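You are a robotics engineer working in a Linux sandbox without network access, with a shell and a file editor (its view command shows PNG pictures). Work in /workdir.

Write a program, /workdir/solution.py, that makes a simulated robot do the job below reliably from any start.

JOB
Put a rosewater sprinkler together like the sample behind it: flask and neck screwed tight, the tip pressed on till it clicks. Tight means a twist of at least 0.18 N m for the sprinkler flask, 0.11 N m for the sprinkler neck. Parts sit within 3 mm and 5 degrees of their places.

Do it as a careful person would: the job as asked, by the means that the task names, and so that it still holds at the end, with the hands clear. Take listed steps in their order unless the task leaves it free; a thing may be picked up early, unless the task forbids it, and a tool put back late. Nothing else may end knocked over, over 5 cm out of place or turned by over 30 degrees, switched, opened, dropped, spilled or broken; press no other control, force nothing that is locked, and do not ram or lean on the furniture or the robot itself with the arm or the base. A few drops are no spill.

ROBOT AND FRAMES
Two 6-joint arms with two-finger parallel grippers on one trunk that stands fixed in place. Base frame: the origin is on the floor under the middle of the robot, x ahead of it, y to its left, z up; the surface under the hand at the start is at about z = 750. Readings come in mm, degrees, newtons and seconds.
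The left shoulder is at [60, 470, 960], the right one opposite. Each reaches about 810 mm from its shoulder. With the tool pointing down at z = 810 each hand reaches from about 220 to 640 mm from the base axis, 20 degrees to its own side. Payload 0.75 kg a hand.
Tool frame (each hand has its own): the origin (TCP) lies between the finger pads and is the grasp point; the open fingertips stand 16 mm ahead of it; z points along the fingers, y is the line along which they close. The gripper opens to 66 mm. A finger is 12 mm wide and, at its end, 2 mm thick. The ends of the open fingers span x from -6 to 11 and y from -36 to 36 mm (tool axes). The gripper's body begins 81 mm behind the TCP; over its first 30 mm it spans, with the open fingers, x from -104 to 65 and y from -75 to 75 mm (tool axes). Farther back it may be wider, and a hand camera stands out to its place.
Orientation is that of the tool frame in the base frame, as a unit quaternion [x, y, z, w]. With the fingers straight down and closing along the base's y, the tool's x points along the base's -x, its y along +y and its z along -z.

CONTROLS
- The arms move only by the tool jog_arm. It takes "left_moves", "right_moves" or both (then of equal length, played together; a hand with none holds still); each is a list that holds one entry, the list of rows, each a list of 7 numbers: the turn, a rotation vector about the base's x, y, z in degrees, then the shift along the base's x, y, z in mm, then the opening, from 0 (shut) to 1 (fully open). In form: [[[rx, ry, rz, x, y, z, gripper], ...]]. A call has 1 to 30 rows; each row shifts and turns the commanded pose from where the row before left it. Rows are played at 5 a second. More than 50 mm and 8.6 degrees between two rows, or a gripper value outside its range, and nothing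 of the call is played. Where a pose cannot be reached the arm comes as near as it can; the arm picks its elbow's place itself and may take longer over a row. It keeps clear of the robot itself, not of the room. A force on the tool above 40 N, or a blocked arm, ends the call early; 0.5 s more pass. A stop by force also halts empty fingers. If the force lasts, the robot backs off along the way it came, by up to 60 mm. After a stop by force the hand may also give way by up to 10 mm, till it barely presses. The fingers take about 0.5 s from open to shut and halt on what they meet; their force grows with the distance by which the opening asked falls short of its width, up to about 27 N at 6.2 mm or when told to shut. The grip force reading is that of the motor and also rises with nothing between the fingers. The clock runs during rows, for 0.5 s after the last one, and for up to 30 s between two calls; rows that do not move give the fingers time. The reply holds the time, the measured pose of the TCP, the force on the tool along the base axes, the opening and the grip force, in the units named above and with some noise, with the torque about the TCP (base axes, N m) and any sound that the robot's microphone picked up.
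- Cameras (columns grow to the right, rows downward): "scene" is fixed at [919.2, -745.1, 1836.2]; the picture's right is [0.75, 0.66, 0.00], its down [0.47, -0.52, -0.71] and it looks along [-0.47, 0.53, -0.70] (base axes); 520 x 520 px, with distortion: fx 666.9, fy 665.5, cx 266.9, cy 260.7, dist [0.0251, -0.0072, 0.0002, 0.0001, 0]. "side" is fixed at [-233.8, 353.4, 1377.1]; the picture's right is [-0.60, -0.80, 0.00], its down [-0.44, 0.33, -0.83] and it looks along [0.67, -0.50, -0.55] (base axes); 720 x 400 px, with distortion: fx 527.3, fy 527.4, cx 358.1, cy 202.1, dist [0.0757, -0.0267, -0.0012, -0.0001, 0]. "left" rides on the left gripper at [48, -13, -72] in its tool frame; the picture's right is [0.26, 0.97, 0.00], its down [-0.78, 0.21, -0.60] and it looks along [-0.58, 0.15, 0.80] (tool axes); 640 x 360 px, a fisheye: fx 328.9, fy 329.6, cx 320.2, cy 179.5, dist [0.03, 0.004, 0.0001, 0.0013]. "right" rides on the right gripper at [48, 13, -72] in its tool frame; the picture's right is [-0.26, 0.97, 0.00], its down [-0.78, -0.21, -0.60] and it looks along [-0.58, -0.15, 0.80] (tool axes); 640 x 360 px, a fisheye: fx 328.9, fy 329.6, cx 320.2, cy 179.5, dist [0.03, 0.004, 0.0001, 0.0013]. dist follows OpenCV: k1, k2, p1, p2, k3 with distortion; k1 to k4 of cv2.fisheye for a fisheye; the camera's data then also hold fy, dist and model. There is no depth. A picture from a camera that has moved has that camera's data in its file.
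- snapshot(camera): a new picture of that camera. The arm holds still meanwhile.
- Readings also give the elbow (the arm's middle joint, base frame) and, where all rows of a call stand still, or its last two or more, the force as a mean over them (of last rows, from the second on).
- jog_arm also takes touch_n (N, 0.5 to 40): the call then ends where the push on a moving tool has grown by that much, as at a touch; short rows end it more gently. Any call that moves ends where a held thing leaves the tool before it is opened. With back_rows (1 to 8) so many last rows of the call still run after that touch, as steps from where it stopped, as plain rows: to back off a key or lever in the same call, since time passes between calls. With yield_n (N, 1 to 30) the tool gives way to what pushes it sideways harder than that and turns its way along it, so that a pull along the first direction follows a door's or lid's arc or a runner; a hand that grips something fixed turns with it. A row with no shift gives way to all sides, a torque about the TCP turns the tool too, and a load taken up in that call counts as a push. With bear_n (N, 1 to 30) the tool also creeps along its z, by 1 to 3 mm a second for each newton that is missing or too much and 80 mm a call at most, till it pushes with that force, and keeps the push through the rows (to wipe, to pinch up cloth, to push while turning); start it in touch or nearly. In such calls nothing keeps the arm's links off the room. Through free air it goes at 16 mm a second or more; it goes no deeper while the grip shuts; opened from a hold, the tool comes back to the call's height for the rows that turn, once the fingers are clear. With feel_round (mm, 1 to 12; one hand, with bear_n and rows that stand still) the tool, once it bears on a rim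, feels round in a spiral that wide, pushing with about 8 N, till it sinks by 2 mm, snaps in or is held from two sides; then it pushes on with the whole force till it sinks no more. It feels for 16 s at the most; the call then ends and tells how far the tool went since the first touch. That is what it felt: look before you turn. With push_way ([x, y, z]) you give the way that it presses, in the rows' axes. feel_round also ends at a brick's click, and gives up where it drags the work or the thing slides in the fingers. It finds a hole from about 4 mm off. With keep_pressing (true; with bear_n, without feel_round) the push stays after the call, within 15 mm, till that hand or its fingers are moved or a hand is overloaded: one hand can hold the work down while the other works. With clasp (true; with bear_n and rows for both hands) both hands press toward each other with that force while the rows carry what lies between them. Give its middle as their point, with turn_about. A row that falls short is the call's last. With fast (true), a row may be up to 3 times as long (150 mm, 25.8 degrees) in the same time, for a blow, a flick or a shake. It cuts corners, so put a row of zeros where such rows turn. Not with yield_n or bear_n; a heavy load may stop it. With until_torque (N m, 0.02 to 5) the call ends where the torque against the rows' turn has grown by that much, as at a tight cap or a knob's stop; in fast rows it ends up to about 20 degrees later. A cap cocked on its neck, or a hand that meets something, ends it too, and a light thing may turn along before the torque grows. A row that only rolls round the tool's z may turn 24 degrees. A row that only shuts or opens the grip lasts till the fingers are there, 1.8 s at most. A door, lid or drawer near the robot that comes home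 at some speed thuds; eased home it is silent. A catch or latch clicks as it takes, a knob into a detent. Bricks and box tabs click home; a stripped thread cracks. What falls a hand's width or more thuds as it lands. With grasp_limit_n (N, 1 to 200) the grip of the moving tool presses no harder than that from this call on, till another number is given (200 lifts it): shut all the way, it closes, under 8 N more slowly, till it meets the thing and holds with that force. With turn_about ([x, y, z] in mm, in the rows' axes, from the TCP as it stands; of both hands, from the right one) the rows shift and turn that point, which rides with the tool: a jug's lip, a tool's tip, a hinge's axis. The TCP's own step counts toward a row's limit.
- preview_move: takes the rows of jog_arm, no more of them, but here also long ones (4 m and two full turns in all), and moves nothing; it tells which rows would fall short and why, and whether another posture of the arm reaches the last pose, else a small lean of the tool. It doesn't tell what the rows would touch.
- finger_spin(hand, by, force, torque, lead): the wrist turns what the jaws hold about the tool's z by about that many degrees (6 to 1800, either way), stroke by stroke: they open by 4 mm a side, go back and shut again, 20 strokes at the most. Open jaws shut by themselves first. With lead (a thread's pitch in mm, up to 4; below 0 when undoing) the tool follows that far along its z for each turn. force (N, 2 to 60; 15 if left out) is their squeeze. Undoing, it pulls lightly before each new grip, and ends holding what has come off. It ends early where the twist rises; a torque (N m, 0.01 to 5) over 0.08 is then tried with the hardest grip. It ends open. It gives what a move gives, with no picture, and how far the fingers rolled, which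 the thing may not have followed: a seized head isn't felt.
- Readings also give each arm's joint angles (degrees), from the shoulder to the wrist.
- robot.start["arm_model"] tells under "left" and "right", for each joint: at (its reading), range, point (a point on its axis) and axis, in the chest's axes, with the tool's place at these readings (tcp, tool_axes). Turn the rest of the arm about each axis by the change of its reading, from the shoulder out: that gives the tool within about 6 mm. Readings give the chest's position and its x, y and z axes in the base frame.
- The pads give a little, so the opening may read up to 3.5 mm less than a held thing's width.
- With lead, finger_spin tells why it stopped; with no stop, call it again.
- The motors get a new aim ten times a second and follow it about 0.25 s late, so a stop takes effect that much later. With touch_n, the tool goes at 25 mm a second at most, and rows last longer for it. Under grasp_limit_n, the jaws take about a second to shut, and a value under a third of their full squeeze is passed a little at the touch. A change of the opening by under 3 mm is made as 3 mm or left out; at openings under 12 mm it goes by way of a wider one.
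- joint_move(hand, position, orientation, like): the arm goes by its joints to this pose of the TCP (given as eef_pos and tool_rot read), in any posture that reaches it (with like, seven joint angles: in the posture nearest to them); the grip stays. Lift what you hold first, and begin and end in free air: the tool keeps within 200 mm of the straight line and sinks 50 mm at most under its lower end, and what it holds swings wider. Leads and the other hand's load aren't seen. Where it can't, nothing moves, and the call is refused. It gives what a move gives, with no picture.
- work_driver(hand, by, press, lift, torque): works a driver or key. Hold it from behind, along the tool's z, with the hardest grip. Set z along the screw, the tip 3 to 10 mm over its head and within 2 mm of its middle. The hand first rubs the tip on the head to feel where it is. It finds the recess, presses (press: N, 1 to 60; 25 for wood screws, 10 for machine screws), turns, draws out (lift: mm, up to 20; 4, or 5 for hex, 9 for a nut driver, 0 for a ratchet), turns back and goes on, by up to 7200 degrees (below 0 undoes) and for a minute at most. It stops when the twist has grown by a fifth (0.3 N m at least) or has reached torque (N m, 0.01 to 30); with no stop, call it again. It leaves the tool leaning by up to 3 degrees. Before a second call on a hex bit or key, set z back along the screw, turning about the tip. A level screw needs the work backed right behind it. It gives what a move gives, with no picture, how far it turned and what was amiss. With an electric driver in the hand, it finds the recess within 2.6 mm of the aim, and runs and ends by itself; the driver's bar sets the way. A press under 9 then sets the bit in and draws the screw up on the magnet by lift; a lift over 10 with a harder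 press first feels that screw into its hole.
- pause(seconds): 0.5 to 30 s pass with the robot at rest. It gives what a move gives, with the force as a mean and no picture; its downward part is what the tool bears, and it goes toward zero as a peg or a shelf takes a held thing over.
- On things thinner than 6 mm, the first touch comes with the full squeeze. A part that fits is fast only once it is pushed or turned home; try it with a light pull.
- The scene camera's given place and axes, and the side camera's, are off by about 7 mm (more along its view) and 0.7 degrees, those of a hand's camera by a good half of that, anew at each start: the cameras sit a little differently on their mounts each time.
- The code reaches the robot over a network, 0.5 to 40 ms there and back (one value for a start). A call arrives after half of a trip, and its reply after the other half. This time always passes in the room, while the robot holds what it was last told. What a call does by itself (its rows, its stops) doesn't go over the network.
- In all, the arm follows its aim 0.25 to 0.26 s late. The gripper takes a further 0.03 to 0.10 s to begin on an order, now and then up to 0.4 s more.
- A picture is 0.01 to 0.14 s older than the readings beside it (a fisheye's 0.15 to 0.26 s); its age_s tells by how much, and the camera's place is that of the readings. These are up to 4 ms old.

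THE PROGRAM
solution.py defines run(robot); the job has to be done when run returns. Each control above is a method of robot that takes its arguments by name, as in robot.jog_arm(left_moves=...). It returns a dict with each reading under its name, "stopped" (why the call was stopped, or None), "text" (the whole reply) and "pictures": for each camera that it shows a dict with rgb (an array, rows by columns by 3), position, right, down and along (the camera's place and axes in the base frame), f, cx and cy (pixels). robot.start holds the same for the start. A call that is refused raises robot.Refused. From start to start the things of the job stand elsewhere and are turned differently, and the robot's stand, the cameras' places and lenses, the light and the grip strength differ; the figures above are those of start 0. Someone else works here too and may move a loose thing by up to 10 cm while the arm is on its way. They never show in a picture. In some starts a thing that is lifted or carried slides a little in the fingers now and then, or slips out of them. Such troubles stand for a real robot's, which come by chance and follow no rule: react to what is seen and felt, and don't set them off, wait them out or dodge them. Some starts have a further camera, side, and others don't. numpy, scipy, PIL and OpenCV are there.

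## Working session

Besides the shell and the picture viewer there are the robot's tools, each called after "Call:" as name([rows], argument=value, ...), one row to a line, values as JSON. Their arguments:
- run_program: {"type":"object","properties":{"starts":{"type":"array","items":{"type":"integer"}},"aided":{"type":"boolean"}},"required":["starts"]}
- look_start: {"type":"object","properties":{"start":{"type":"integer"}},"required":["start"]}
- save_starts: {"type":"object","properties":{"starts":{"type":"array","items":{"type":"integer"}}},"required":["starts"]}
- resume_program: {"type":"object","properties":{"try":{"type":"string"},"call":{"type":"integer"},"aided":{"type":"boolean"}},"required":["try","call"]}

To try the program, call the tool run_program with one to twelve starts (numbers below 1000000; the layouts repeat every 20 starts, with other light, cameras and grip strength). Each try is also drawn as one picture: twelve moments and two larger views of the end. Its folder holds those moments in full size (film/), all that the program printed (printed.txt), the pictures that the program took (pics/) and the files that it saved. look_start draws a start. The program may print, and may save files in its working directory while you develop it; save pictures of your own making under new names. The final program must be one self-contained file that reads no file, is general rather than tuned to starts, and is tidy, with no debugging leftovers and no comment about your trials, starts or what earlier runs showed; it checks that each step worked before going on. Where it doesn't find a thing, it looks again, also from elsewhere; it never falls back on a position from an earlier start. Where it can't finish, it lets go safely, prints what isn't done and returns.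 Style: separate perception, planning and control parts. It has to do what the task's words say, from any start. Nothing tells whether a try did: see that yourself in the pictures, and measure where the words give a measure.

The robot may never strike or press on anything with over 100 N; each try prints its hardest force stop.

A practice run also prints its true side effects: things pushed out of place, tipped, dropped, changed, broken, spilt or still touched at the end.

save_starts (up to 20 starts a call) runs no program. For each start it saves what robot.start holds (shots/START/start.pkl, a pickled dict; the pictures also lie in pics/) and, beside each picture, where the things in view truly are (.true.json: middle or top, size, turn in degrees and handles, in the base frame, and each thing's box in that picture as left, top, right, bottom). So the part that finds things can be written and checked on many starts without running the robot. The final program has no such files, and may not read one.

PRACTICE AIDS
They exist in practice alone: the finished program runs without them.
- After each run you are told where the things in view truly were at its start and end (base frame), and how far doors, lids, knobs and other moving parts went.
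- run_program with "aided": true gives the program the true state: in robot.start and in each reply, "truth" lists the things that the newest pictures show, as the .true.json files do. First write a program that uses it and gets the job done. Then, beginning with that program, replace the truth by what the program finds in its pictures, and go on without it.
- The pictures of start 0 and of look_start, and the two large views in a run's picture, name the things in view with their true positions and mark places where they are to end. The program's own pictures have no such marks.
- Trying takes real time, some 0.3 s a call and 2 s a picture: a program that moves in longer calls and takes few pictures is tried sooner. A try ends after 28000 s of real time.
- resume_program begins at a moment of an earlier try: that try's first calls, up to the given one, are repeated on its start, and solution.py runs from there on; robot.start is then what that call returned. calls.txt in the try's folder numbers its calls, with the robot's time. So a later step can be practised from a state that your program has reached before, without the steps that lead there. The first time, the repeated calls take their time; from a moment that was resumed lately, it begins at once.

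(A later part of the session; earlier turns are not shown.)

```bash
cd /workdir && cat src/d_planning.py
```

```text
# ======================================================================== planning

PAD = np.array([0.0, 0.0, 9.5])


def tool_axes(heading, tilt=0.0, roll=0.0):
    """The tool pointing down, then leaning so that it points toward the heading, then rolled about its own z."""
    return turn(UP * heading) @ turn([0, -tilt, 0]) @ np.diag([-1.0, 1.0, -1.0]) @ turn(UP * roll)


def grasp_pose(part, frame, axes):
    """The tool's pose, with these axes, that has the part's waist between the middles of the pads."""
    return pose(outward(frame, PARTS[part].waist * UP) - axes @ PAD, axes)


def holding_pose(hold, bottom, axes):
    """The tool's pose, with about these axes, in which a part held so stands upright with its bottom at a point."""
    axes = rotation_onto(axes @ hold[:3, 2], UP) @ axes
    return pose(bottom - axes @ hold[:3, 3], axes)


def approach_gap(part):
    return min(OPENING, PARTS[part].width + 24)


class Gripper:
    """Boxes (low corner, high corner) around a gripper, in its tool's axes."""
    BODY = np.array([[[30, -35, -111], [70, 35, -62]], [[-104, -75, -140], [65, 75, -81]],
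                     [[-55, -55, -240], [55, 55, -140]]], float)
    FINGER = np.array([[[-7, 0, 0], [12, 9, 17]], [[-14, 0, -20], [16, 18, 0]],
                       [[-23, 0, -45], [22, 32, -20]], [[-32, 0, -81], [30, 42, -45]]], float)

    @classmethod
    def fingers(cls, gap):
        one = cls.FINGER + [0, gap / 2, 0]
        return np.concatenate([one, np.sort(one * [1, -1, 1], axis=1)])

    @classmethod
    def skin(cls, tool):
        """Points all over an open gripper at this pose."""
        shares = np.array(list(product(np.linspace(0, 1, 5), repeat=3)))
        return outward(tool, np.vstack([low + shares * (high - low) for low, high in (*cls.BODY, *cls.fingers(OPENING))]))

    @staticmethod
    def around(shape, hold):
        heights = np.linspace(0, shape.height, 4)
        rings = [outward(hold, [[x * r, y * r, z] for x, y in ((1, 0), (0, 1), (-1, 0), (0, -1)) for z in (a, b)])
                 for a, b in zip(heights, heights[1:]) for r in [max(map(shape.radius_at, np.linspace(a, b, 5)))]]
        return np.array([[ring.min(0), ring.max(0)] for ring in rings])

    @staticmethod
    def distance(boxes, tool, points):
        """From the nearest point to the nearest box; below zero by how deep it lies inside."""
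        if not len(points):
            return np.inf
        beyond = np.abs(inward(tool, points)[:, None] - boxes.mean(1)) - (boxes[:, 1] - boxes[:, 0]) / 2
        return float((np.linalg.norm(np.maximum(beyond, 0), axis=2) + np.minimum(beyond.max(2), 0)).min())

    @staticmethod
    def lowest(boxes, tool):
        return float(tool[2, 3] + np.minimum(boxes[:, 0] * tool[2, :3], boxes[:, 1] * tool[2, :3]).sum(1).min())


class Room:
    """What a hand has to keep clear of: the known things, and whatever may stand around the work area."""
    FENCE_DISTANCE, FENCE_HEIGHT = 75.0, 215.0

    def __init__(self, belief, area, hands):
        self.points = {name: outward(belief.pose(name), body.shape.skin)
                       for name, body in belief.bodies.items() if belief.carrier(name) in (None, *hands)}
        self.points.update({hand: Gripper.skin(belief.pose(hand)) for hand in hands})
        ring = np.array([turn(UP * angle)[:2, 0] for angle in range(0, 360, 20)]) * self.FENCE_DISTANCE
        corners = cv2.convexHull((area[:, None] + ring).reshape(-1, 2).astype(np.float32))[:, 0]
        posts = np.vstack([np.linspace(a, b, int(np.linalg.norm(b - a) / 30) + 1, endpoint=False)
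                           for a, b in zip(corners, np.roll(corners, 1, axis=0))])
        self.fence = np.array([[x, y, TABLE_Z + z] for x, y in posts if x > area[:, 0].min() - 20
                               for z in np.linspace(35, self.FENCE_HEIGHT, 6)])

    def clearance(self, tool, gap, load=None, touching=()):
        """The fingers and their load may come close to the things that they are to touch; the rest may not."""
        front = Gripper.fingers(gap) if load is None else np.concatenate([Gripper.fingers(gap), load])
        others = [points for name, points in self.points.items() if name not in touching]
        return min(Gripper.distance(Gripper.BODY, tool, np.vstack(list(self.points.values()))),
                   Gripper.distance(front, tool, np.vstack(others)),
                   Gripper.lowest(Gripper.BODY, tool) - TABLE_Z - Board.felt_z,
                   np.inf if touching else Gripper.lowest(front, tool) - TABLE_Z - Board.felt_z)

    def risk(self, tool):
        return max(0.0, 15 - Gripper.distance(Gripper.BODY, tool, self.fence)) / 12


class Planner:
    """Chooses places, grips, views and ways. Poses are true ones; postures are joint angles as they will read."""
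    UPRIGHT_REACH = 548.0
    EASY_ELBOW = 58.0
    TILTS = (0, 12, 20, -20, 28, -28, 36, 44)
    LEAST_CLEARANCE = 6.0

    def __init__(self, belief):
        self.belief = belief
        self.area = np.zeros((0, 2))

    def mark_area(self):
        """The table is sure to be there between the places where the boards and the foot have stood."""
        belief = self.belief
        rim = [belief.position("foot")[:2] + SHAPES["foot"].radius * turn(UP * a)[:2, 0] for a in range(0, 360, 30)]
        corners = [outward(belief.pose(name), np.c_[SHAPES[name].corners, np.zeros(4)])[:, :2] for name in BOARDS]
        self.area = cv2.convexHull(np.vstack([self.area, rim, *corners]).astype(np.float32))[:, 0]

    def room(self, *hands):
        """The room as it stands, with these hands in it."""
        return Room(self.belief, self.area, hands)

    def heading(self, hand, point):
        return bearing(point - self.belief.chains[hand].shoulder)

    def reach(self, hand, point):
        return np.linalg.norm((point - self.belief.chains[hand].shoulder)[..., :2], axis=-1)

    # ---------------------------------------------------------------- postures

    def posture(self, hand, goal, seed=None, spare=1.0):
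        """The posture for a pose, or None where the arm would be stretched, at a limit or near a singular place."""
        chain = self.belief.chains[hand]
        if seed is None:
            heading = self.heading(hand, goal[:3, 3] - 200 * goal[:3, 2])
            roll = -bearing(tool_axes(heading).T @ rotation_onto(goal[:3, 2], -UP) @ goal[:3, 0])
            seed = np.array([heading, 25, 75, 0, 70, roll])
        joints = chain.solve(goal, seed)
        if joints is None:
            return None
        joints = joints - self.belief.joint_error(hand, joints - self.belief.joint_error(hand, joints))
        low = np.maximum(chain.limits[:, 0] + 3, [-175, -175, 24 + 14 * spare, -110, 8 + 12 * spare, -175])
        high = np.minimum(chain.limits[:, 1] - 3, [175, 175, 175, 110, 175, 175])
        return joints if (joints > low).all() and (joints < high).all() else None

    def pose_at(self, hand, joints):
        return self.belief.chains[hand].forward(joints + self.belief.joint_error(hand, joints))

    def line(self, hand, joints, goal, step):
        """Postures along the straight way from a posture to a pose, or None."""
        start = self.pose_at(hand, joints)
        change = difference(goal, start)
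        count = int(max(np.linalg.norm(change[3:]) / step, np.linalg.norm(change[:3]) / 5)) + 1
        path = [joints]
        for share in np.arange(1, count + 1) / count:
            between = pose(start[:3, 3] + share * change[3:], turn(share * change[:3]) @ start[:3, :3])
            path.append(self.posture(hand, between, path[-1], spare=0.0))
            if path[-1] is None:
                return None
        return path[1:]

    def above(self, hand, tool, height):
        """The pose at a height straight over another, leaning outward as far as it takes to reach there."""
        across = turn(UP * self.heading(hand, tool[:3, 3]))[:, 1]
        for lean in range(0, 41, 5):
            top = pose([*tool[:2, 3], height], turn(-lean * across) @ tool[:3, :3])
            if self.posture(hand, top, spare=0.7) is not None:
                break
        return top

    def _raised(self, hand, joints, height):
        tool = self.pose_at(hand, joints)
        return [] if tool[2, 3] > height - 5 else self.line(hand, joints, self.above(hand, tool, height), 22)

    def route(self, hand, goal, gap, load=None):
        """Postures that lead up, across and down to a pose, no higher than it takes to stay clear of things."""
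        start, end, room = self.belief.joints[hand], self.posture(hand, goal, spare=0.5), self.room(OTHER[hand])
        if end is None:
            return None
        heights = [self.pose_at(hand, joints)[2, 3] for joints in (start, end)]
        for height in np.arange(min(heights), 1140, 20):
            up, down = self._raised(hand, start, height), self._raised(hand, end, height)
            if up is None or down is None:
                break
            first, last = ([start, *up][-1], [end, *down][-1])
            across = np.linspace(first, last, int(np.abs((last - first) * [1, 1, 1, 0.7, 0.7, 0.4]).sum() / 4) + 3)
            tools = [self.pose_at(hand, joints) for joints in across]
            risks = [room.risk(tool) for tool in tools]
            if (max(risks) <= max(risks[0], risks[-1]) + 0.5
                    and min(room.clearance(tool, gap, load) for tool in tools) > 14):
                return [*up, *across[1:], *[end, *down][-2::-1]]
        return None

    # ---------------------------------------------------------------- grips

    def _strain(self, hand, tool, rise, room, gap, touching):
        """The cost of working at a pose and of coming straight down to it from so much higher; None if it can't be."""
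        joints = self.posture(hand, tool)
        if joints is None or self.posture(hand, shifted(tool, rise * UP), joints) is None:
            return None
        clearance = min(room.clearance(shifted(tool, share * rise * UP), gap, None, touching) for share in (0, 0.5, 1))
        if clearance < self.LEAST_CLEARANCE:
            return None
        return (max(0.0, 18 - clearance) / 5 + room.risk(tool) + max(0.0, self.EASY_ELBOW - joints[2]) / 12
                + abs(joints[3]) / 60 + abs(joints[5]) / 120)

    def _best_axes(self, hand, point, tilt, pose_for, rise, room, gap, touching):
        best = None
        for offset in sorted(range(-160, 161, 20), key=abs):
            if best and best[0] < abs(offset) / 150:
                break
            tool = pose_for(tool_axes(self.heading(hand, point) + offset, tilt))
            cost = self._strain(hand, tool, rise, room, gap, touching)
            if cost is not None and (best is None or cost < best[0]):
                best = cost, tool[:3, :3]
        return best

    def taking(self, hand, part, tilt, room):
        """Cost and axes of the best way for a hand to take a standing part with this tilt, or None."""
        frame = self.belief.pose(part)
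        touching = (*self.belief.stack(part), self.belief.bodies[part].parent or part)
        return self._best_axes(hand, frame[:3, 3], tilt, lambda axes: grasp_pose(part, frame, axes), 30,
                               room, approach_gap(part), touching)

    def putting(self, hand, part, hold, bottom, room):
        """Cost and axes of the best way to set a part, held so, down at a point, or None."""
        tilt = np.arctan2(-hold[0, 2], -hold[2, 2]) / DEG
        rise = 25 if part == "foot" else SHAPES[PARTS[part].base].height - PARTS[part].loose + 12
        return self._best_axes(hand, bottom, tilt, lambda axes: holding_pose(hold, bottom, axes), rise,
                               room, approach_gap(part), (part, *self.belief.stack("foot")))

    def grip(self, part, bottom):
        """The hand and the axes with which to take a part so that it can be put down at a point, or None."""
        room, best = self.room(), None
        for tilt in self.TILTS:
            for hand in HANDS:
                cost = abs(tilt) / 20 + (0.7 if tilt and PARTS[part].twist else 0.0)
                farthest = max(self.reach(hand, bottom), self.reach(hand, self.belief.position(part)))
                if (best and best[0] < cost) or farthest > 595 + 205 * np.sin(abs(tilt) * DEG):
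                    continue
                hold = inverse(grasp_pose(part, np.eye(4), tool_axes(0, tilt)))
                putting = self.putting(hand, part, hold, bottom, room)
                taking = putting and self.taking(hand, part, tilt, room)
                if taking and (best is None or cost + putting[0] + taking[0] < best[0]):
                    best = cost + putting[0] + taking[0], hand, taking[1]
        return best

    # ---------------------------------------------------------------- places

    def driver(self, point):
        """The hand that can best stand upright over a point to screw there, or None."""
        hand = min(HANDS, key=lambda hand: self.reach(hand, point))
        return hand if self.reach(hand, point) < self.UPRIGHT_REACH + 12 else None

    def sites(self):
        """Free spots that the foot can be slid to and where a hand can screw, the best first."""
        belief, low, high = self.belief, self.area.min(0), self.area.max(0)
        spots = np.array([[x, y, TABLE_Z] for x in np.arange(low[0], high[0], 6) for y in np.arange(low[1], high[1], 6)])
        spots = np.vstack([belief.position("foot"), spots])
        table = cv2.convexHull(np.float32([*self.area, low, [low[0], high[1]]]))
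        inside = np.array([cv2.pointPolygonTest(table, (float(x), float(y)), True) for x, y, _ in spots])
        ways = np.linspace(spots[0], spots, 16)
        along = np.min([np.linalg.norm(np.maximum(np.abs(inward(belief.pose(name), ways)[..., :2]) - SHAPES[name].half, 0), axis=2)
                        for name in BOARDS], axis=0) - SHAPES["foot"].radius
        free, passable = along[-1], along.min(0) >= min(8.0, along[0, 0] - 0.5)
        reach = {hand: self.reach(hand, spots) for hand in HANDS}
        near, far = np.minimum(*reach.values()), np.maximum(*reach.values())
        cost = (np.maximum(near - 515, 0) / 20 + np.maximum(far - 600, 0) / 50 + np.maximum(25 - free, 0) / 10
                + np.maximum(36 - inside, 0) / 10 + np.linalg.norm(spots - spots[0], axis=1) / 300)
        cost[1:] += 1.0
        for part in list(PARTS)[1:]:
            if part not in belief.stack("foot"):
                cost += np.maximum(125 - np.linalg.norm((spots - belief.position(part))[:, :2], axis=1), 0) / 40
        fits = (near < self.UPRIGHT_REACH) & (far < 700) & (inside > 20) & (free > 10) & passable
        if "sample" in belief.bodies:
            fits &= np.linalg.norm(spots - belief.position("sample"), axis=1) > 165
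        return spots[fits][np.argsort(cost[fits])]

    # ---------------------------------------------------------------- views

    def view(self, hand, point, distance, tilt=0.0, offset=0.0, sight=22.0):
        """The tool's pose from which its camera has a point so many degrees off the way that the fingers point."""
        axes = tool_axes(self.heading(hand, point) + offset, tilt)
        line = axes @ [-np.sin(sight * DEG), 0, np.cos(sight * DEG)]
        return pose(point - distance * line - axes @ self.belief.mounts[hand][:3, 3], axes)

    def lookout(self, hand, point):
        """A pose from which a hand watches the other one work at a point, across that one's own view; or None."""
        room, worker, views = self.room(OTHER[hand]), self.belief.pose(OTHER[hand]), []
        for distance, tilt, offset in product((220, 260, 300, 340), (34, 26, 18, 10), range(-45, 46, 15)):
            tool = self.view(hand, point, distance, tilt, offset, sight=36.0)
            alike = abs(unit(tool[:2, 0]) @ unit(worker[:2, 0]))
            views.append((distance / 80 - tilt / 16 + abs(offset) / 90 + 2 * alike ** 2 + 3 * room.risk(tool), tool))
        for _, tool in sorted(views, key=lambda view: view[0]):
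            if room.clearance(tool, OPENING) > 40 and self.posture(hand, tool) is not None:
                return tool
        return None
```

```bash
cd /workdir && cat src/e_control.py
```

```text
# ======================================================================== control: one arm

class Arm:
    """Drives one arm to true poses, making up for the sag and the dead bands of its soft joints."""
    DEAD_BAND = np.array([0.14, 0.85, 0.2, 0.08, 0.15, 0.1])
    FINEST = np.array([0.04, 0.06, 0.06, 0.08, 0.08, 0.1])
    STIFFNESS = np.array([1.5, 3.5, 3.5, 0.5, 1.2, 0.3])

    def __init__(self, hand, robot, eyes, planner):
        self.hand, self.robot, self.eyes, self.planner = hand, robot, eyes, planner
        self.belief, self.chain = eyes.belief, eyes.belief.chains[hand]
        side = 1 if hand == "left" else -1
        self.home = pose([250, 300 * side, 1080], tool_axes(-40 * side))
        self.command, self.command_known = read_pose(eyes.reading, hand), False
        self.sag = np.array([0.0, -1.0, -0.3, 0.0, 0.0, 0.0])
        self.opening = min(1.0, self.read("finger_gap") / OPENING)

    def read(self, name):
        return self.eyes.reading[self.hand + "_" + name]

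    @property
    def joints(self):
        return self.belief.joints[self.hand]

    @property
    def tool(self):
        return self.belief.pose(self.hand)

    def jump(self, command):
        """Goes to a pose by the joints, after which the commanded pose is known exactly."""
        like = self.chain.to_reading(self.joints)
        try:
            reply = self.robot.joint_move(hand=self.hand, position=command[:3, 3].tolist(), like=like,
                                          orientation=Rotation.from_matrix(command[:3, :3]).as_quat().tolist())
        except self.robot.Refused:
            return
        self.eyes.note(reply)
        self.command, self.command_known = command, not reply["stopped"]

    def recover_command(self):
        """A stop leaves the commanded pose unknown; this, in free air, makes it known again."""
        if not self.command_known:
            self.jump(self.command)

    def _play(self, commands, rest=0, **options):
        """Plays commanded poses as rows, then so many rows that stand still. Returns why it was stopped, if it was."""
        commands = [*commands, *[[self.command, *commands][-1]] * rest]
        for first in range(0, len(commands), 30):
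            batch = [self.command, *commands[first:first + 30]]
            rows = [[*difference(b, a).tolist(), self.opening] for a, b in zip(batch, batch[1:])]
            reply = self.robot.jog_arm(**{self.hand + "_moves": [rows]}, **options)
            self.eyes.note(reply)
            self.command = batch[-1]
            if reply["stopped"]:
                self.command, self.command_known = self.chain.forward(self.joints + self.sag), False
                return reply["stopped"]
        return None

    def _follow(self, path, push=0.0, free=True, rest=0):
        if path is None:
            raise Setback(f"the {self.hand} hand finds no way")
        path = np.array(path)
        steps = np.diff([self.joints, *path], axis=0)
        bend = self.chain.forward_rates(path[-1])[1][5] / DEG / 1000 * -push / self.STIFFNESS
        ways = np.where(np.abs(bend) > 0.05, np.sign(bend), np.clip(steps * len(path) / self.FINEST, -1, 1))
        aims = [self.command, *(self.chain.forward(aim) for aim in path + self.sag + bend + ways * self.DEAD_BAND)]
        commands = []
        for a, b in zip(aims, aims[1:]):
            change = difference(b, a)
            count = int(max(np.linalg.norm(change[3:]) / 45, np.linalg.norm(change[:3]) / 8)) + 1
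            commands += [pose(a[:3, 3] + share * change[3:], turn(share * change[:3]) @ a[:3, :3])
                         for share in np.arange(1, count + 1) / count]
        stopped = self._play(commands, rest)
        if stopped:
            raise Setback(f"the {self.hand} arm was stopped: {stopped}")
        if free:
            gain = 0.8 if np.abs(steps[:, :5].sum(0)).max() > 4 else 0.35
            self.sag = np.clip(self.sag + gain * np.abs(ways[-1]) * (path[-1] - self.joints), -4, 4)

    def go(self, goal, step=12.0, **manner):
        """Goes straight to a pose; push (N) adds a downward force, and free tells that nothing is being touched."""
        self._follow(self.planner.line(self.hand, self.joints, goal, step), **manner)

    def travel(self, goal, load=None):
        """Goes to a pose over whatever is in the way and comes to rest there."""
        self._follow(self.planner.route(self.hand, goal, self.read("finger_gap"), load), rest=2)
        self.recover_command()

    def settle(self, goal, leeway, tolerance=0.6, tries=4):
        """Corrects until the tool is at a pose, or up to so much above or below it."""
        for _ in range(tries):
            miss = difference(goal, self.tool)
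            if np.linalg.norm(miss[3:5]) < tolerance and abs(miss[5]) < leeway and np.abs(miss[:2]).max() < tolerance:
                return
            self.go(shifted(goal, -miss[5] * UP) if 0 < miss[5] < leeway else goal, step=2.0)

    def press(self, force, goal=None):
        """Bears down with about this force where the tool stands; zero takes the force off."""
        self.go(self.tool if goal is None else goal, push=force, free=False, rest=1)

    def roll(self, angle, step=20.0, rest=0, **options):
        """Turns the tool about its own z. Returns why it was stopped, if it was."""
        count = int(abs(angle) / step) + 1
        return self._play([self.command @ pose(rotation=turn(UP * angle * k / count)) for k in range(1, count + 1)],
                          rest, **options)

    def set_gap(self, gap):
        self.opening = float(min(1.0, gap / OPENING))
        self._play([], rest=4)


# ======================================================================== control: the job

class Assembler:
    """Carries out the steps of the job and checks each of them."""
    ON_PEG = (0.3, 0.3, 0.01, 0.5, 0.5, 0.2)
    ON_TABLE = (0.02, 0.02, 0.01, 2.0, 2.0, 0.1)
    ON_STUD = (0.7, 0.7, 0.01, 0.4, 0.4, 1.5)
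    IN_HAND = (1.5, 1.5, 0.01, 0.8, 0.8, 0.7)
    NUDGED = (0, 0, 0, 1.5, 1.5, 0)
    FOOT_WEIGHT = 4.0
    STROKE_START, STROKE_END = 160.0, -150.0
    FREE_TURN = 1040.0
    WRIST_FRICTION = 0.04

    def __init__(self, robot):
        self.eyes = Eyes(robot)
        self.belief = self.eyes.belief
        self.planner = Planner(self.belief)
        self.arms = {hand: Arm(hand, robot, self.eyes, self.planner) for hand in HANDS}
        self.turned = {}

    def load(self, hand):
        held = [name for name, body in self.belief.bodies.items() if body.parent == hand]
        return Gripper.around(SHAPES[held[0]], self.belief.relative(held[0], hand)) if held else None

    def park(self, hand):
        arm = self.arms[hand]
        if np.linalg.norm((arm.tool - arm.home)[:3, 3]) > 40:
            arm.travel(arm.home, self.load(hand))

    def use(self, hand):
        """The arm of a hand, with the other one out of its way."""
        self.park(OTHER[hand])
        return self.arms[hand]

    def height(self, part):
        return self.belief.relative(part, PARTS[part].base)[2, 3]

    # ---------------------------------------------------------------- taking

    def close_in(self, arm, part, axes):
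        """Comes down around a standing part, looking on the way, and shuts the fingers on it."""
        def grasp(rise):
            return shifted(grasp_pose(part, self.belief.pose(part), axes), rise * UP)
        for rise in (22, 7):
            arm.go(grasp(rise), rest=2)
            self.eyes.look(arm.hand)
        arm.settle(grasp(0), 1.2)
        arm.set_gap(0)
        self.check_grip(arm, part)

    def check_grip(self, arm, part):
        if not -4.5 < arm.read("finger_gap") - PARTS[part].width < 1.5:
            raise Setback(f"the {part} is not in the {arm.hand} hand")

    def hover(self, arm, part, axes):
        """Goes with open fingers to just over a part, and looks at it."""
        arm.set_gap(approach_gap(part))
        top = max(self.belief.position(name)[2] + SHAPES[name].height for name in self.belief.stack(part))
        grasp = grasp_pose(part, self.belief.pose(part), axes)
        arm.travel(self.planner.above(arm.hand, grasp, max(top + 35, grasp[2, 3] + 60)))
        self.eyes.look(arm.hand)

    def grasp(self, part, bottom):
        """Shuts a hand on a part in a way that lets it bring the part to a point. Returns the arm."""
        grip = self.planner.grip(part, bottom)
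        if grip is None:
            raise Setback(f"no grip for the {part} is in reach")
        _, hand, axes = grip
        arm = self.use(hand)
        self.hover(arm, part, axes)
        self.close_in(arm, part, axes)
        self.belief.hand_over(part, hand, self.IN_HAND)
        self.eyes.look(hand)
        return arm

    def lift(self, arm, part):
        start = arm.tool
        arm.go(shifted(start, 20 * UP), step=3, free=False)
        arm.go(shifted(start, 34 * UP), step=5, rest=2)
        self.check_grip(arm, part)
        self.belief.loosen(part, self.IN_HAND)
        self.eyes.look(arm.hand)

    # ---------------------------------------------------------------- putting

    def carry(self, arm, part, bottom):
        """Brings a held part upright to a point; returns the tool's axes there."""
        putting = self.planner.putting(arm.hand, part, self.belief.relative(part, arm.hand), bottom, self.planner.room())
        if putting is None:
            raise Setback(f"the {part} cannot be put down as it is held")
        return putting[1]

    def let_go(self, arm, part):
        arm.press(0)
        arm.set_gap(approach_gap(part))
        top = max(self.belief.position(name)[2] + SHAPES[name].height for name in self.belief.stack(part))
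        arm.go(shifted(arm.tool, 12 * UP), step=6, free=False)
        arm.go(self.planner.above(arm.hand, arm.tool, max(top + 25, arm.tool[2, 3] + 15)), rest=2)

    def move_foot(self, site):
        """Slides the foot over the table: it is too heavy to be lifted at arm's length."""
        arm = self.grasp("foot", site)
        axes = self.carry(arm, "foot", site)

        def over(height):
            return holding_pose(self.belief.relative("foot", arm.hand), site + height * UP, axes)
        arm.go(over(0), step=5, push=-self.FOOT_WEIGHT, free=False, rest=1)
        self.trace(arm, "foot")
        self.check_grip(arm, "foot")
        arm.go(over(-1), step=2, free=False, rest=1)
        self.trace(arm, "foot")
        self.belief.put("foot", SHAPES["foot"], None, pose([*self.belief.position("foot")[:2], TABLE_Z]), self.ON_TABLE)
        self.let_go(arm, "foot")
        self.eyes.look(arm.hand)

    def watch(self, arm, point):
        """Brings the other hand to where it sees a point from the side. Returns the cameras that see the point."""
        other = self.arms[OTHER[arm.hand]]
        lookout = self.planner.lookout(other.hand, point)
        if lookout is None:
            return [arm.hand]
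        other.travel(lookout)
        return [arm.hand, other.hand]

    def put_on(self, arm, part):
        """Lowers a held part over the stud of its base until it rests."""
        belief, base, rest = self.belief, PARTS[part].base, PARTS[part].loose
        entry = SHAPES[base].height
        axes = self.carry(arm, part, belief.position(base) + rest * UP)

        def over(height):
            return holding_pose(belief.relative(part, arm.hand), outward(belief.pose(base), height * UP), axes)

        def look(loosen=True):
            self.check_grip(arm, part)
            if loosen:
                belief.loosen(part, self.IN_HAND)
                belief.loosen("foot", self.NUDGED)
            for camera in cameras:
                self.eyes.look(camera)
            self.trace(arm, part)

        arm.travel(self.planner.above(arm.hand, over(entry), over(entry + 30)[2, 3]), self.load(arm.hand))
        cameras = self.watch(arm, outward(belief.pose(base), entry * UP))
        look()
        for _ in range(6):
            arm.go(over(entry + 14), step=5, rest=2)
            look(loosen=False)
            arm.go(over(entry + 7), step=2, rest=2)
            look(loosen=False)
            arm.settle(over(entry + 3.5), 2.2)
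            arm.go(over(entry - 4), step=1.5, free=False, rest=1)
            self.trace(arm, part)
            for push in (0, 1.5, 3):
                if self.height(part) > rest + 0.5 and (push < 2 or self.height(part) < entry - 3):
                    deepest = rest - 1 if self.height(part) < entry - 3 else self.height(part) - 3
                    arm.go(over(deepest), step=2, push=push, free=False, rest=1)
                    self.trace(arm, part)
            look()
            if self.height(part) < rest + 1.5:
                return cameras
            arm.go(shifted(arm.tool, (entry + 16 - self.height(part)) * UP), step=3, free=False, rest=2)
            look()
        raise Setback(f"the {part} does not go onto the {base}")

    def seat(self, part, height):
        self.belief.put(part, SHAPES[part], PARTS[part].base, pose(height * UP), self.ON_STUD)
        self.belief.loosen("foot", self.NUDGED)

    # ---------------------------------------------------------------- screwing

    def screw(self, part, holder, cameras):
        hand = self.planner.driver(self.belief.position("foot"))
        holding = holder.hand == hand and angle_between(holder.tool[:3, 2], -UP) < 2.5
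        if not holding:
            self.let_go(holder, part)
            for camera in cameras:
                self.eyes.look(camera)
            self.trace(holder, part)
        arm = self.use(hand)
        heading = self.planner.heading(hand, self.belief.position("foot"))
        if not holding:
            self.hover(arm, part, tool_axes(heading))
        self.turned[part] = 0.0
        for _ in range(8):
            if not holding:
                arm.go(shifted(grasp_pose(part, self.belief.pose(part), tool_axes(heading + arm.joints[5])), 26 * UP))
                arm.recover_command()
                arm.roll(arm.joints[5] - self.STROKE_START)
                self.close_in(arm, part, tool_axes(heading + self.STROKE_START))
            holding = False
            tight = self.stroke(arm, part)
            self.trace(arm, part, self.turned[part])
            self.belief.loosen("foot", self.NUDGED)
            self.belief.loosen(part, (0, 0, 0, 0, 0, 1.0))
            if tight:
                self.let_go(arm, part)
                self.eyes.look(hand)
                self.trace(arm, part)
                return
            arm.press(0)
            arm.set_gap(approach_gap(part))
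            arm.go(shifted(arm.tool, 10 * UP), step=6, free=False)
        raise Setback(f"the {part} does not get tight")

    def stroke(self, arm, part):
        """Turns a gripped part on as far as the wrist goes, slowly where the thread may end. Returns whether it is tight."""
        arm.press(6)
        start = arm.joints[5]
        quick = min(start - self.STROKE_END, self.FREE_TURN - self.turned[part])
        if quick > 10:
            stopped = arm.roll(quick, until_torque=0.1)
            self.turned[part] += start - arm.joints[5]
            if stopped:
                self.turned[part] = max(self.turned[part], self.FREE_TURN)
                return False
        if arm.joints[5] < self.STROKE_END + 40:
            return False
        arm.press(8)
        needed, twists = PARTS[part].twist, [0.0]
        while arm.joints[5] > self.STROKE_END:
            step = 12.0 if twists[-1] < 0.04 else 4.0
            if arm.roll(step, rest=3):
                return False
            self.turned[part] += step
            twists.append(arm.read("torque")[2] - self.WRIST_FRICTION)
            self.trace(arm, part, self.turned[part])
            if np.mean(twists[-2:]) > 1.4 * needed or (len(twists) > 12 and np.mean(twists[-10:]) > 1.1 * needed):
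                return True
        return False

    # ---------------------------------------------------------------- pressing

    def press_home(self, arm, part):
        """Pushes a held part down, harder and harder, until it clicks."""
        start = arm.tool
        for force in (6, 9, 11, 13, 15, 17):
            arm.press(force, pose([*start[:2, 3], arm.tool[2, 3]], start[:3, :3]))
            self.trace(arm, part, force)
            if "heard" in self.eyes.reading["text"]:
                return True
        return False

    def trace(self, *args):
        pass
```

```bash
cd /workdir && for f in mk.sh devtruth.py dev3.py e11.py e14.py t10.py t11.py t8.py tools.py ed.py ov.py; do echo "### $f"; cat $f; done
```

```text
### mk.sh
#!/bin/bash
cat "$@" > /workdir/solution.py
### devtruth.py


TRUTH_NAMES={'sprinkler foot':'foot','sprinkler flask':'flask','copper bead':'bead','green petal collar':'collar','sprinkler neck':'neck','pierced sprinkler tip':'tip','long peg board':'long board','small peg board':'small board','sample sprinkler':'sample','sample sign':'sign','water jug':'jug'}
def tdict(tr): return {TRUTH_NAMES.get(t['name'],t['name']):t for t in tr}
def seed_truth(B,T,sig=3.):
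    for b in BOARDS:
        pegs=SHAPES[b].pegs; a,c=list(pegs)[0],list(pegs)[-1]; d=np.array(T[c]['centre'][:2])-T[a]['centre'][:2]
        B.put(b,None,pose([*T[b]['centre'][:2],TABLE_Z],turn(UP*np.degrees(np.arctan2(d[1],d[0])))),[.02,.02,2,sig,sig,.1])
        for n,(u,z) in pegs.items(): B.put(n,b,pose([u,0,z]),[.3,.3,.01,.5,.5,.2])
    B.put('foot',None,pose([*T['foot']['centre'][:2],TABLE_Z]),[.02,.02,.01,sig,sig,.1])
def overlay(B,pic,rgb,sc=1,names=None):
    im=cv2.resize(rgb,None,fx=sc,fy=sc,interpolation=cv2.INTER_CUBIC); o=B.outline(pic,names or list(B.bodies))
    for uv in (o['pixel'] if o else []): cv2.circle(im,tuple(np.round(((uv+.5)*sc-.5)*8).astype(int)),5,(255,0,255),-1,cv2.LINE_AA,3)
    return im
np.set_printoptions(precision=2,suppress=True,linewidth=200)
### dev3.py

import pickle,time,traceback
class Spy:
    """robot proxy that logs calls"""
    def __init__(s,robot): s.r=robot; s.start=robot.start; s.Refused=robot.Refused; s.log=[('start',{},robot.start)]; s.T=tdict(robot.start.get('truth',[])); s.rgb=None; s.busy=[]
    def __getattr__(s,name):
        def f(**k):
            r=getattr(s.r,name)(**k); s.log.append((name,k,{a:b for a,b in r.items() if a!='pictures'})); N=tdict(r.get('truth',[]))
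            for n,t in N.items():
                if n in s.T and n not in s.busy and np.linalg.norm(np.subtract(t['centre'],s.T[n]['centre']))>4: print('   MOVED #%d'%(len(s.log)-1),n,s.T[n]['centre'],t['centre'],t['yaw']-s.T[n]['yaw'],t['tilt'])
            s.T.update(N)
            if name=='snapshot': s.rgb=r['pictures'][k['camera']]['rgb']
            else:
                x=' | '.join(l for l in r['text'].split('\n') if not l.startswith(('left_','right_','clock','chest','left joints','right joints','stops so')))
                if x: print('   !#%d'%(len(s.log)-1),x[:260])
            return r
        return f
NPIC=[0]
def spy_on(robot):
    R=Spy(robot); look0=Eyes.look; pic0=Eyes.picture
    def picture(s,c): s.lastpic=pic0(s,c); NPIC[0]+=1; return s.lastpic
    def look(s,c,*a,**k):
        fit=look0(s,c,*a,**k); B=s.belief; held=[n for n,b in B.bodies.items() if b.parent==c]
        print('  look',NPIC[0],'#%d'%(len(R.log)-1),c[0],' '.join('%s:%.2f'%(k[:4],v[0]) for k,v in fit.items() if v[1]>8),*['hold %s %s'%(B.relative(n,c)[:3,3],B.relative(n,c)[:2,2]*57.3) for n in held])
        cv2.imwrite('o%02d.jpg'%NPIC[0],overlay(B,s.lastpic,R.rgb)[...,::-1]); return fit
    Eyes.look=look; Eyes.picture=picture
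    def trace(s,arm,part,*x):
        B=s.belief; rel=B.relative(part,PARTS[part].base) if part!='foot' else B.pose(part); t=R.T.get(part)
        print('    ',part,'#%d'%(len(R.log)-1),'rel',rel[:3,3],'tilt %.1f'%angle_between(rel[:3,2],UP),'z %.1f roll %.1f lag %.1f'%(arm.tool[2,3],arm.joints[5],arm.chain.solve(arm.command,arm.joints)[5]-arm.joints[5]),'F',arm.read('force'),'Tz',arm.read('torque')[2],'gap',arm.read('finger_gap'),*x,'' if t is None else 'T y%d t%d z%d'%(t['yaw'],t['tilt'],t['foot_top_z'][0]))
    Assembler.trace=trace
    return R
def coarse_pin(B,pic,names,rng=70):
    o=B.outline(pic,names,6); 
    if o is None: return []
    k=(o['name']!='fingers')&(o['kind']==LIMB)
    if k.sum()<25: return []
    G=np.pad(cv2.GaussianBlur(pic.materials[...,:4],(0,0),1.5),((rng+5,rng+5),(rng+5,rng+5),(0,0)),'edge'); sc=0
    for uv,n,m in zip(o['pixel'][k],o['normal'][k],o['material'][k]):
        for sg in(1,-1):
            a=np.round(uv-sg*3*n).astype(int)+5; sc=sc+sg*G[a[1]:a[1]+2*rng+1:2,a[0]:a[0]+2*rng+1:2,m]
    i=np.unravel_index(sc.argmax(),sc.shape); sh=np.array(i[::-1])*2.-rng
    if sc.max()/k.sum()<.25: return []
    return [(names[0],np.zeros(3),pic.lens.project(inward(B.camera_frame(pic)[0],B.position(names[0])))+sh)]
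def dev_survey(A,R):
    B=A.belief; P=A.planner; seed_truth(B,R.T); P.mark_area(); pics=[]
    for arm in A.arms.values(): arm.jump(arm.home)
    for h,b in zip(HANDS,BOARDS):
        p=(2*B.position(b)+B.position('foot'))/3; arm=A.use(h)
        for i,(dist,dy,tl) in enumerate([(330,0,0),(300,35,15),(280,-35,0),(250,0,25)]):
            arm.travel(P.view(h,p,dist,tl,dy)); pic=A.eyes.picture(h); pics.append(pic)
            B.observe(pic,list(B.bodies),[x for b in BOARDS for x in coarse_pin(B,pic,[b,*SHAPES[b].pegs])] if i<2 else [])
    q=dict(B.joints); B.forget_certainty()
    for pic in pics: B.follow(pic.joints); B.observe(pic,list(B.bodies))
    B.follow(q)
### e11.py
def run(robot):
    R=spy_on(robot); A=Assembler(R); B=A.belief; P=A.planner
    try:
        dev_survey(A,R); site=P.sites()[0]; print('site',site,B.position('foot'))
        if np.linalg.norm(site-B.position('foot'))>1: R.busy=['foot']; A.move_foot(site); print('foot at',B.position('foot'),R.T['foot']['centre'])
        for part in list(PARTS)[1:]:
            R.busy=[part]; p=PARTS[part]; arm=A.grasp(part,B.position(p.base)+p.loose*UP); A.lift(arm,part); print('TOOK',part,arm.hand); cams=A.put_on(arm,part); A.seat(part,p.loose)
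            if p.twist: A.screw(part,arm,cams)
            elif part=='tip':
                print('CLICK',A.press_home(arm,part)); A.let_go(arm,part); A.seat(part,p.home); [A.eyes.look(c) for c in cams]; A.trace(arm,part)
            else: A.let_go(arm,part); [A.eyes.look(c) for c in cams]; A.trace(arm,part)
        for h in HANDS: A.park(h)
        print('DONE')
    except Setback as e:
        print('SETBACK',e)
        for c in ('scene',*HANDS): R.snapshot(camera=c)
    finally: pickle.dump(R.log,open('log.pkl','wb'))
### e14.py
def run(robot):
    log=[]
    class Rec:
        start=robot.start; Refused=robot.Refused
        def __getattr__(s,name):
            def f(**k):
                r=getattr(robot,name)(**k); log.append((name,k,r)); return r
            return f
    A=Assembler(Rec()); B=A.belief; P=A.planner; T=tdict(robot.start['truth'])
    for arm in A.arms.values(): arm.jump(arm.home)
    for (h,sg),b in zip((('left',1),('right',-1)),BOARDS):
        arm=A.arms[h]
        for x,y,t,o in((400,150,0,30),(420,0,10,30)):
            arm.go(P.view(h,np.array([x,y*sg,750.]),400,t,o*sg),step=30,rest=2); A.eyes.picture(h); T.update(tdict(log[-1][2]['truth']))
        p=np.array([*(2*np.array(T[b]['centre'][:2])+T['foot']['centre'][:2])/3,750])
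        for dist,dy,tl in[(330,35,15),(340,-35,0)]:
            v=P.view(h,p,dist,tl,dy)
            if P.posture(h,v) is not None: arm.go(v,step=30,rest=2); A.eyes.picture(h)
        arm.go(arm.home,step=40)
    A.eyes.picture('scene')
    pickle.dump((robot.start,log),open('log.pkl','wb'))
### t10.py
import time,sys
for f in('src/a_geometry.py','src/b_belief.py','src/c_eyes.py','src/d_planning.py','devtruth.py'): exec(open(f).read())
from tools import *
import tools
class Fake:
    def snapshot(s,camera): return s.r
seek0=Eyes.seek
def seek(s,p,n):
    t=time.time(); r=seek0(s,p,n); s.txt+=' [%s %.2f/%d%s]'%(n[:4],s.tried[1] or 0,s.tried[2],'+' if r else ''); return r
Eyes.seek=seek
V='-v' in sys.argv; ims=[]
for s in [int(a) for a in sys.argv[1:] if a!='-v']:
    S,L=pickle.load(open(glob.glob(f'runs/*_start{s}/log.pkl')[0],'rb')); F=Fake(); F.start=S; E=Eyes(F); B=E.belief; T=tdict(list(truth(s%20).values())); pics=[]; t0=time.time()
    for n,k,r in L:
        if n!='snapshot': E.note(r); continue
        if k['camera']=='scene': continue
        F.r=r; E.txt=''; t=time.time(); pic=E.look(k['camera'],(*BOARDS,'foot','sample')); pics.append(pic)
        if V: print(' ',k['camera'][0],E.txt,'|',' '.join('%s:%.2f'%(k[:4],v[0]) for k,v in E.fits.items() if v[1]>8),'%.1fs'%(time.time()-t)); ims.append(overlay(B,pic,r['pictures'][k['camera']]['rgb']))
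    q=dict(B.joints); B.forget_certainty()
    for pic in pics: B.follow(pic.joints); B.observe(pic,list(B.bodies))
    B.follow(q)
    print(s,'%.0fs'%(time.time()-t0),E.moved,*['%s %s'%(n[:4],(B.position(n)[:2]-T[n]['centre'][:2]).round() if n in B.bodies else 'NONE') for n in('flask','collar','neck','tip','foot','sample')],flush=True)
if ims: save('a',grid(ims[:9],3))
### t11.py
import time,sys
for f in('src/a_geometry.py','src/b_belief.py','src/c_eyes.py','src/d_planning.py','devtruth.py'): exec(open(f).read())
from tools import *
class Fake:
    def snapshot(s,camera): return s.r
out=[]
for s in map(int,sys.argv[2:]):
    S,L=pickle.load(open(glob.glob(f'runs/*_start{s}/log.pkl')[0],'rb')); F=Fake(); F.start=S; E=Eyes(F); B=E.belief; T=tdict(list(truth(s%20).values())); i=-1
    G=Belief(S); seed_truth(G,T)
    for n,k,r in L:
        if n!='snapshot': E.note(r); continue
        i+=1
        if i not in(0,1,4,5): continue
        F.r=r; pic=E.picture(k['camera'])
        for name in(*BOARDS,'foot','sample'):
            for fr in candidates(pic,B.camera_frame(pic)[0],name,spots_between(*E.WORK_AREA),4):
                E._sighting(pic,name,fr); ok=np.linalg.norm(fr[:2,3]-T[name]['centre'][:2])<60 and (name not in BOARDS or fr[:3,0]@G.pose(name)[:3,0]>.8)
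                out.append((name,ok,s,i,E.dbg))
pickle.dump(out,open(sys.argv[1],'wb'))
### t8.py
import time,sys
for f in('src/a_geometry.py','src/b_belief.py','src/d_planning.py','devtruth.py'): exec(open(f).read())
from tools import *
for s in (map(int,sys.argv[1:]) if sys.argv[1:] else range(20)):
    S=load(s); T=tdict(list(truth(s).values())); B=Belief(S); seed_truth(B,T); P=Planner(B); P.mark_area(); t=time.time()
    B.put('sample',None,pose([*T['sample']['centre'][:2],750]),[.1]*6)
    sites=P.sites()
    if not len(sites): print(s,'no site'); continue
    site=sites[0]; out='%2d move %3d site %d,%d L%d R%d'%(s,np.linalg.norm(site-B.position('foot')),*site[:2],P.reach('left',site),P.reach('right',site))
    for n,p in PARTS.items():
        bottom=site if n=='foot' else B.position(p.base)+p.loose*UP
        g=P.grip(n,bottom); out+=' | %s '%n[:4]+('%s%2d/%4d %.1f'%(g[1][0],angle_between(g[2][:,2],-UP)+.5,(bearing(g[2][:,1])-90-P.heading(g[1],B.position(n))+180)%360-180,g[0]) if g else 'NONE')
        B.put(n,p.base,pose(site if n=='foot' else p.home*UP),[.1]*6)
    print(out,'%.1fs'%(time.time()-t))
### tools.py
import pickle, json, glob, numpy as np, cv2
def load(s): return pickle.load(open(f'/workdir/shots/{s}/start.pkl','rb'))
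def truth(s):
    th={}
    for f in glob.glob(f'/workdir/shots/{s}/pics/*.true.json'):
        for t in json.load(open(f))['things']: th[t['name']]=t
    return th
def boxes(s,cam):
    return {t['name']:t.get('box') for t in json.load(open(f'/workdir/shots/{s}/pics/000_{cam}.true.json'))['things']}
def save(name,rgb): cv2.imwrite('/workdir/v/'+name+'.png',cv2.cvtColor(np.ascontiguousarray(rgb),cv2.COLOR_RGB2BGR))
def grid(ims,n):
    h=max(i.shape[0] for i in ims); w=max(i.shape[1] for i in ims)
    rows=(len(ims)+n-1)//n
    out=np.zeros((rows*h,n*w,3),np.uint8)
    for k,i in enumerate(ims):
        if i.ndim==2: i=np.dstack([i]*3)
        out[k//n*h:k//n*h+i.shape[0],k%n*w:k%n*w+i.shape[1]]=i
    return out
def plot(series,w=900,h=150):
    im=np.full((h,w,3),255,np.uint8); lo=min(np.min(s) for s in series); hi=max(np.max(s) for s in series)+1e-9
    for s,col in zip(series,[(255,0,0),(0,0,255),(0,150,0),(0,0,0),(200,120,0),(150,0,150)]):
        P=np.c_[np.linspace(40,w-1,len(s)),(hi-np.array(s))/(hi-lo)*(h-10)+5].astype(np.int32); cv2.polylines(im,[P],False,col,1,cv2.LINE_AA)
    cv2.putText(im,'%.2f'%hi,(0,12),0,.4,(0,0,0)); cv2.putText(im,'%.2f'%lo,(0,h-3),0,.4,(0,0,0)); im[-1]=0
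    return im
### ed.py
class Ed:
    def __init__(s,p): s.p='/workdir/'+p; s.s=open(s.p).read()
    def rep(s,a,b):
        assert s.s.count(a)>=1,a
        s.s=s.s.replace(a,b); s.save(); return s
    def between(s,a,b,new):
        i=s.s.index(a); j=s.s.index(b,i) if b else len(s.s); s.s=s.s[:i]+new+s.s[j:]; s.save(); return s
    def save(s): open(s.p,'w').write(s.s)
### ov.py
import sys; from tools import *
run=sys.argv[1]; ims=[cv2.imread('runs/%s/o%02d.jpg'%(run,int(i)))[...,::-1] for i in sys.argv[2:]]; save('a',grid(ims,2 if len(ims)<5 else 3))
```

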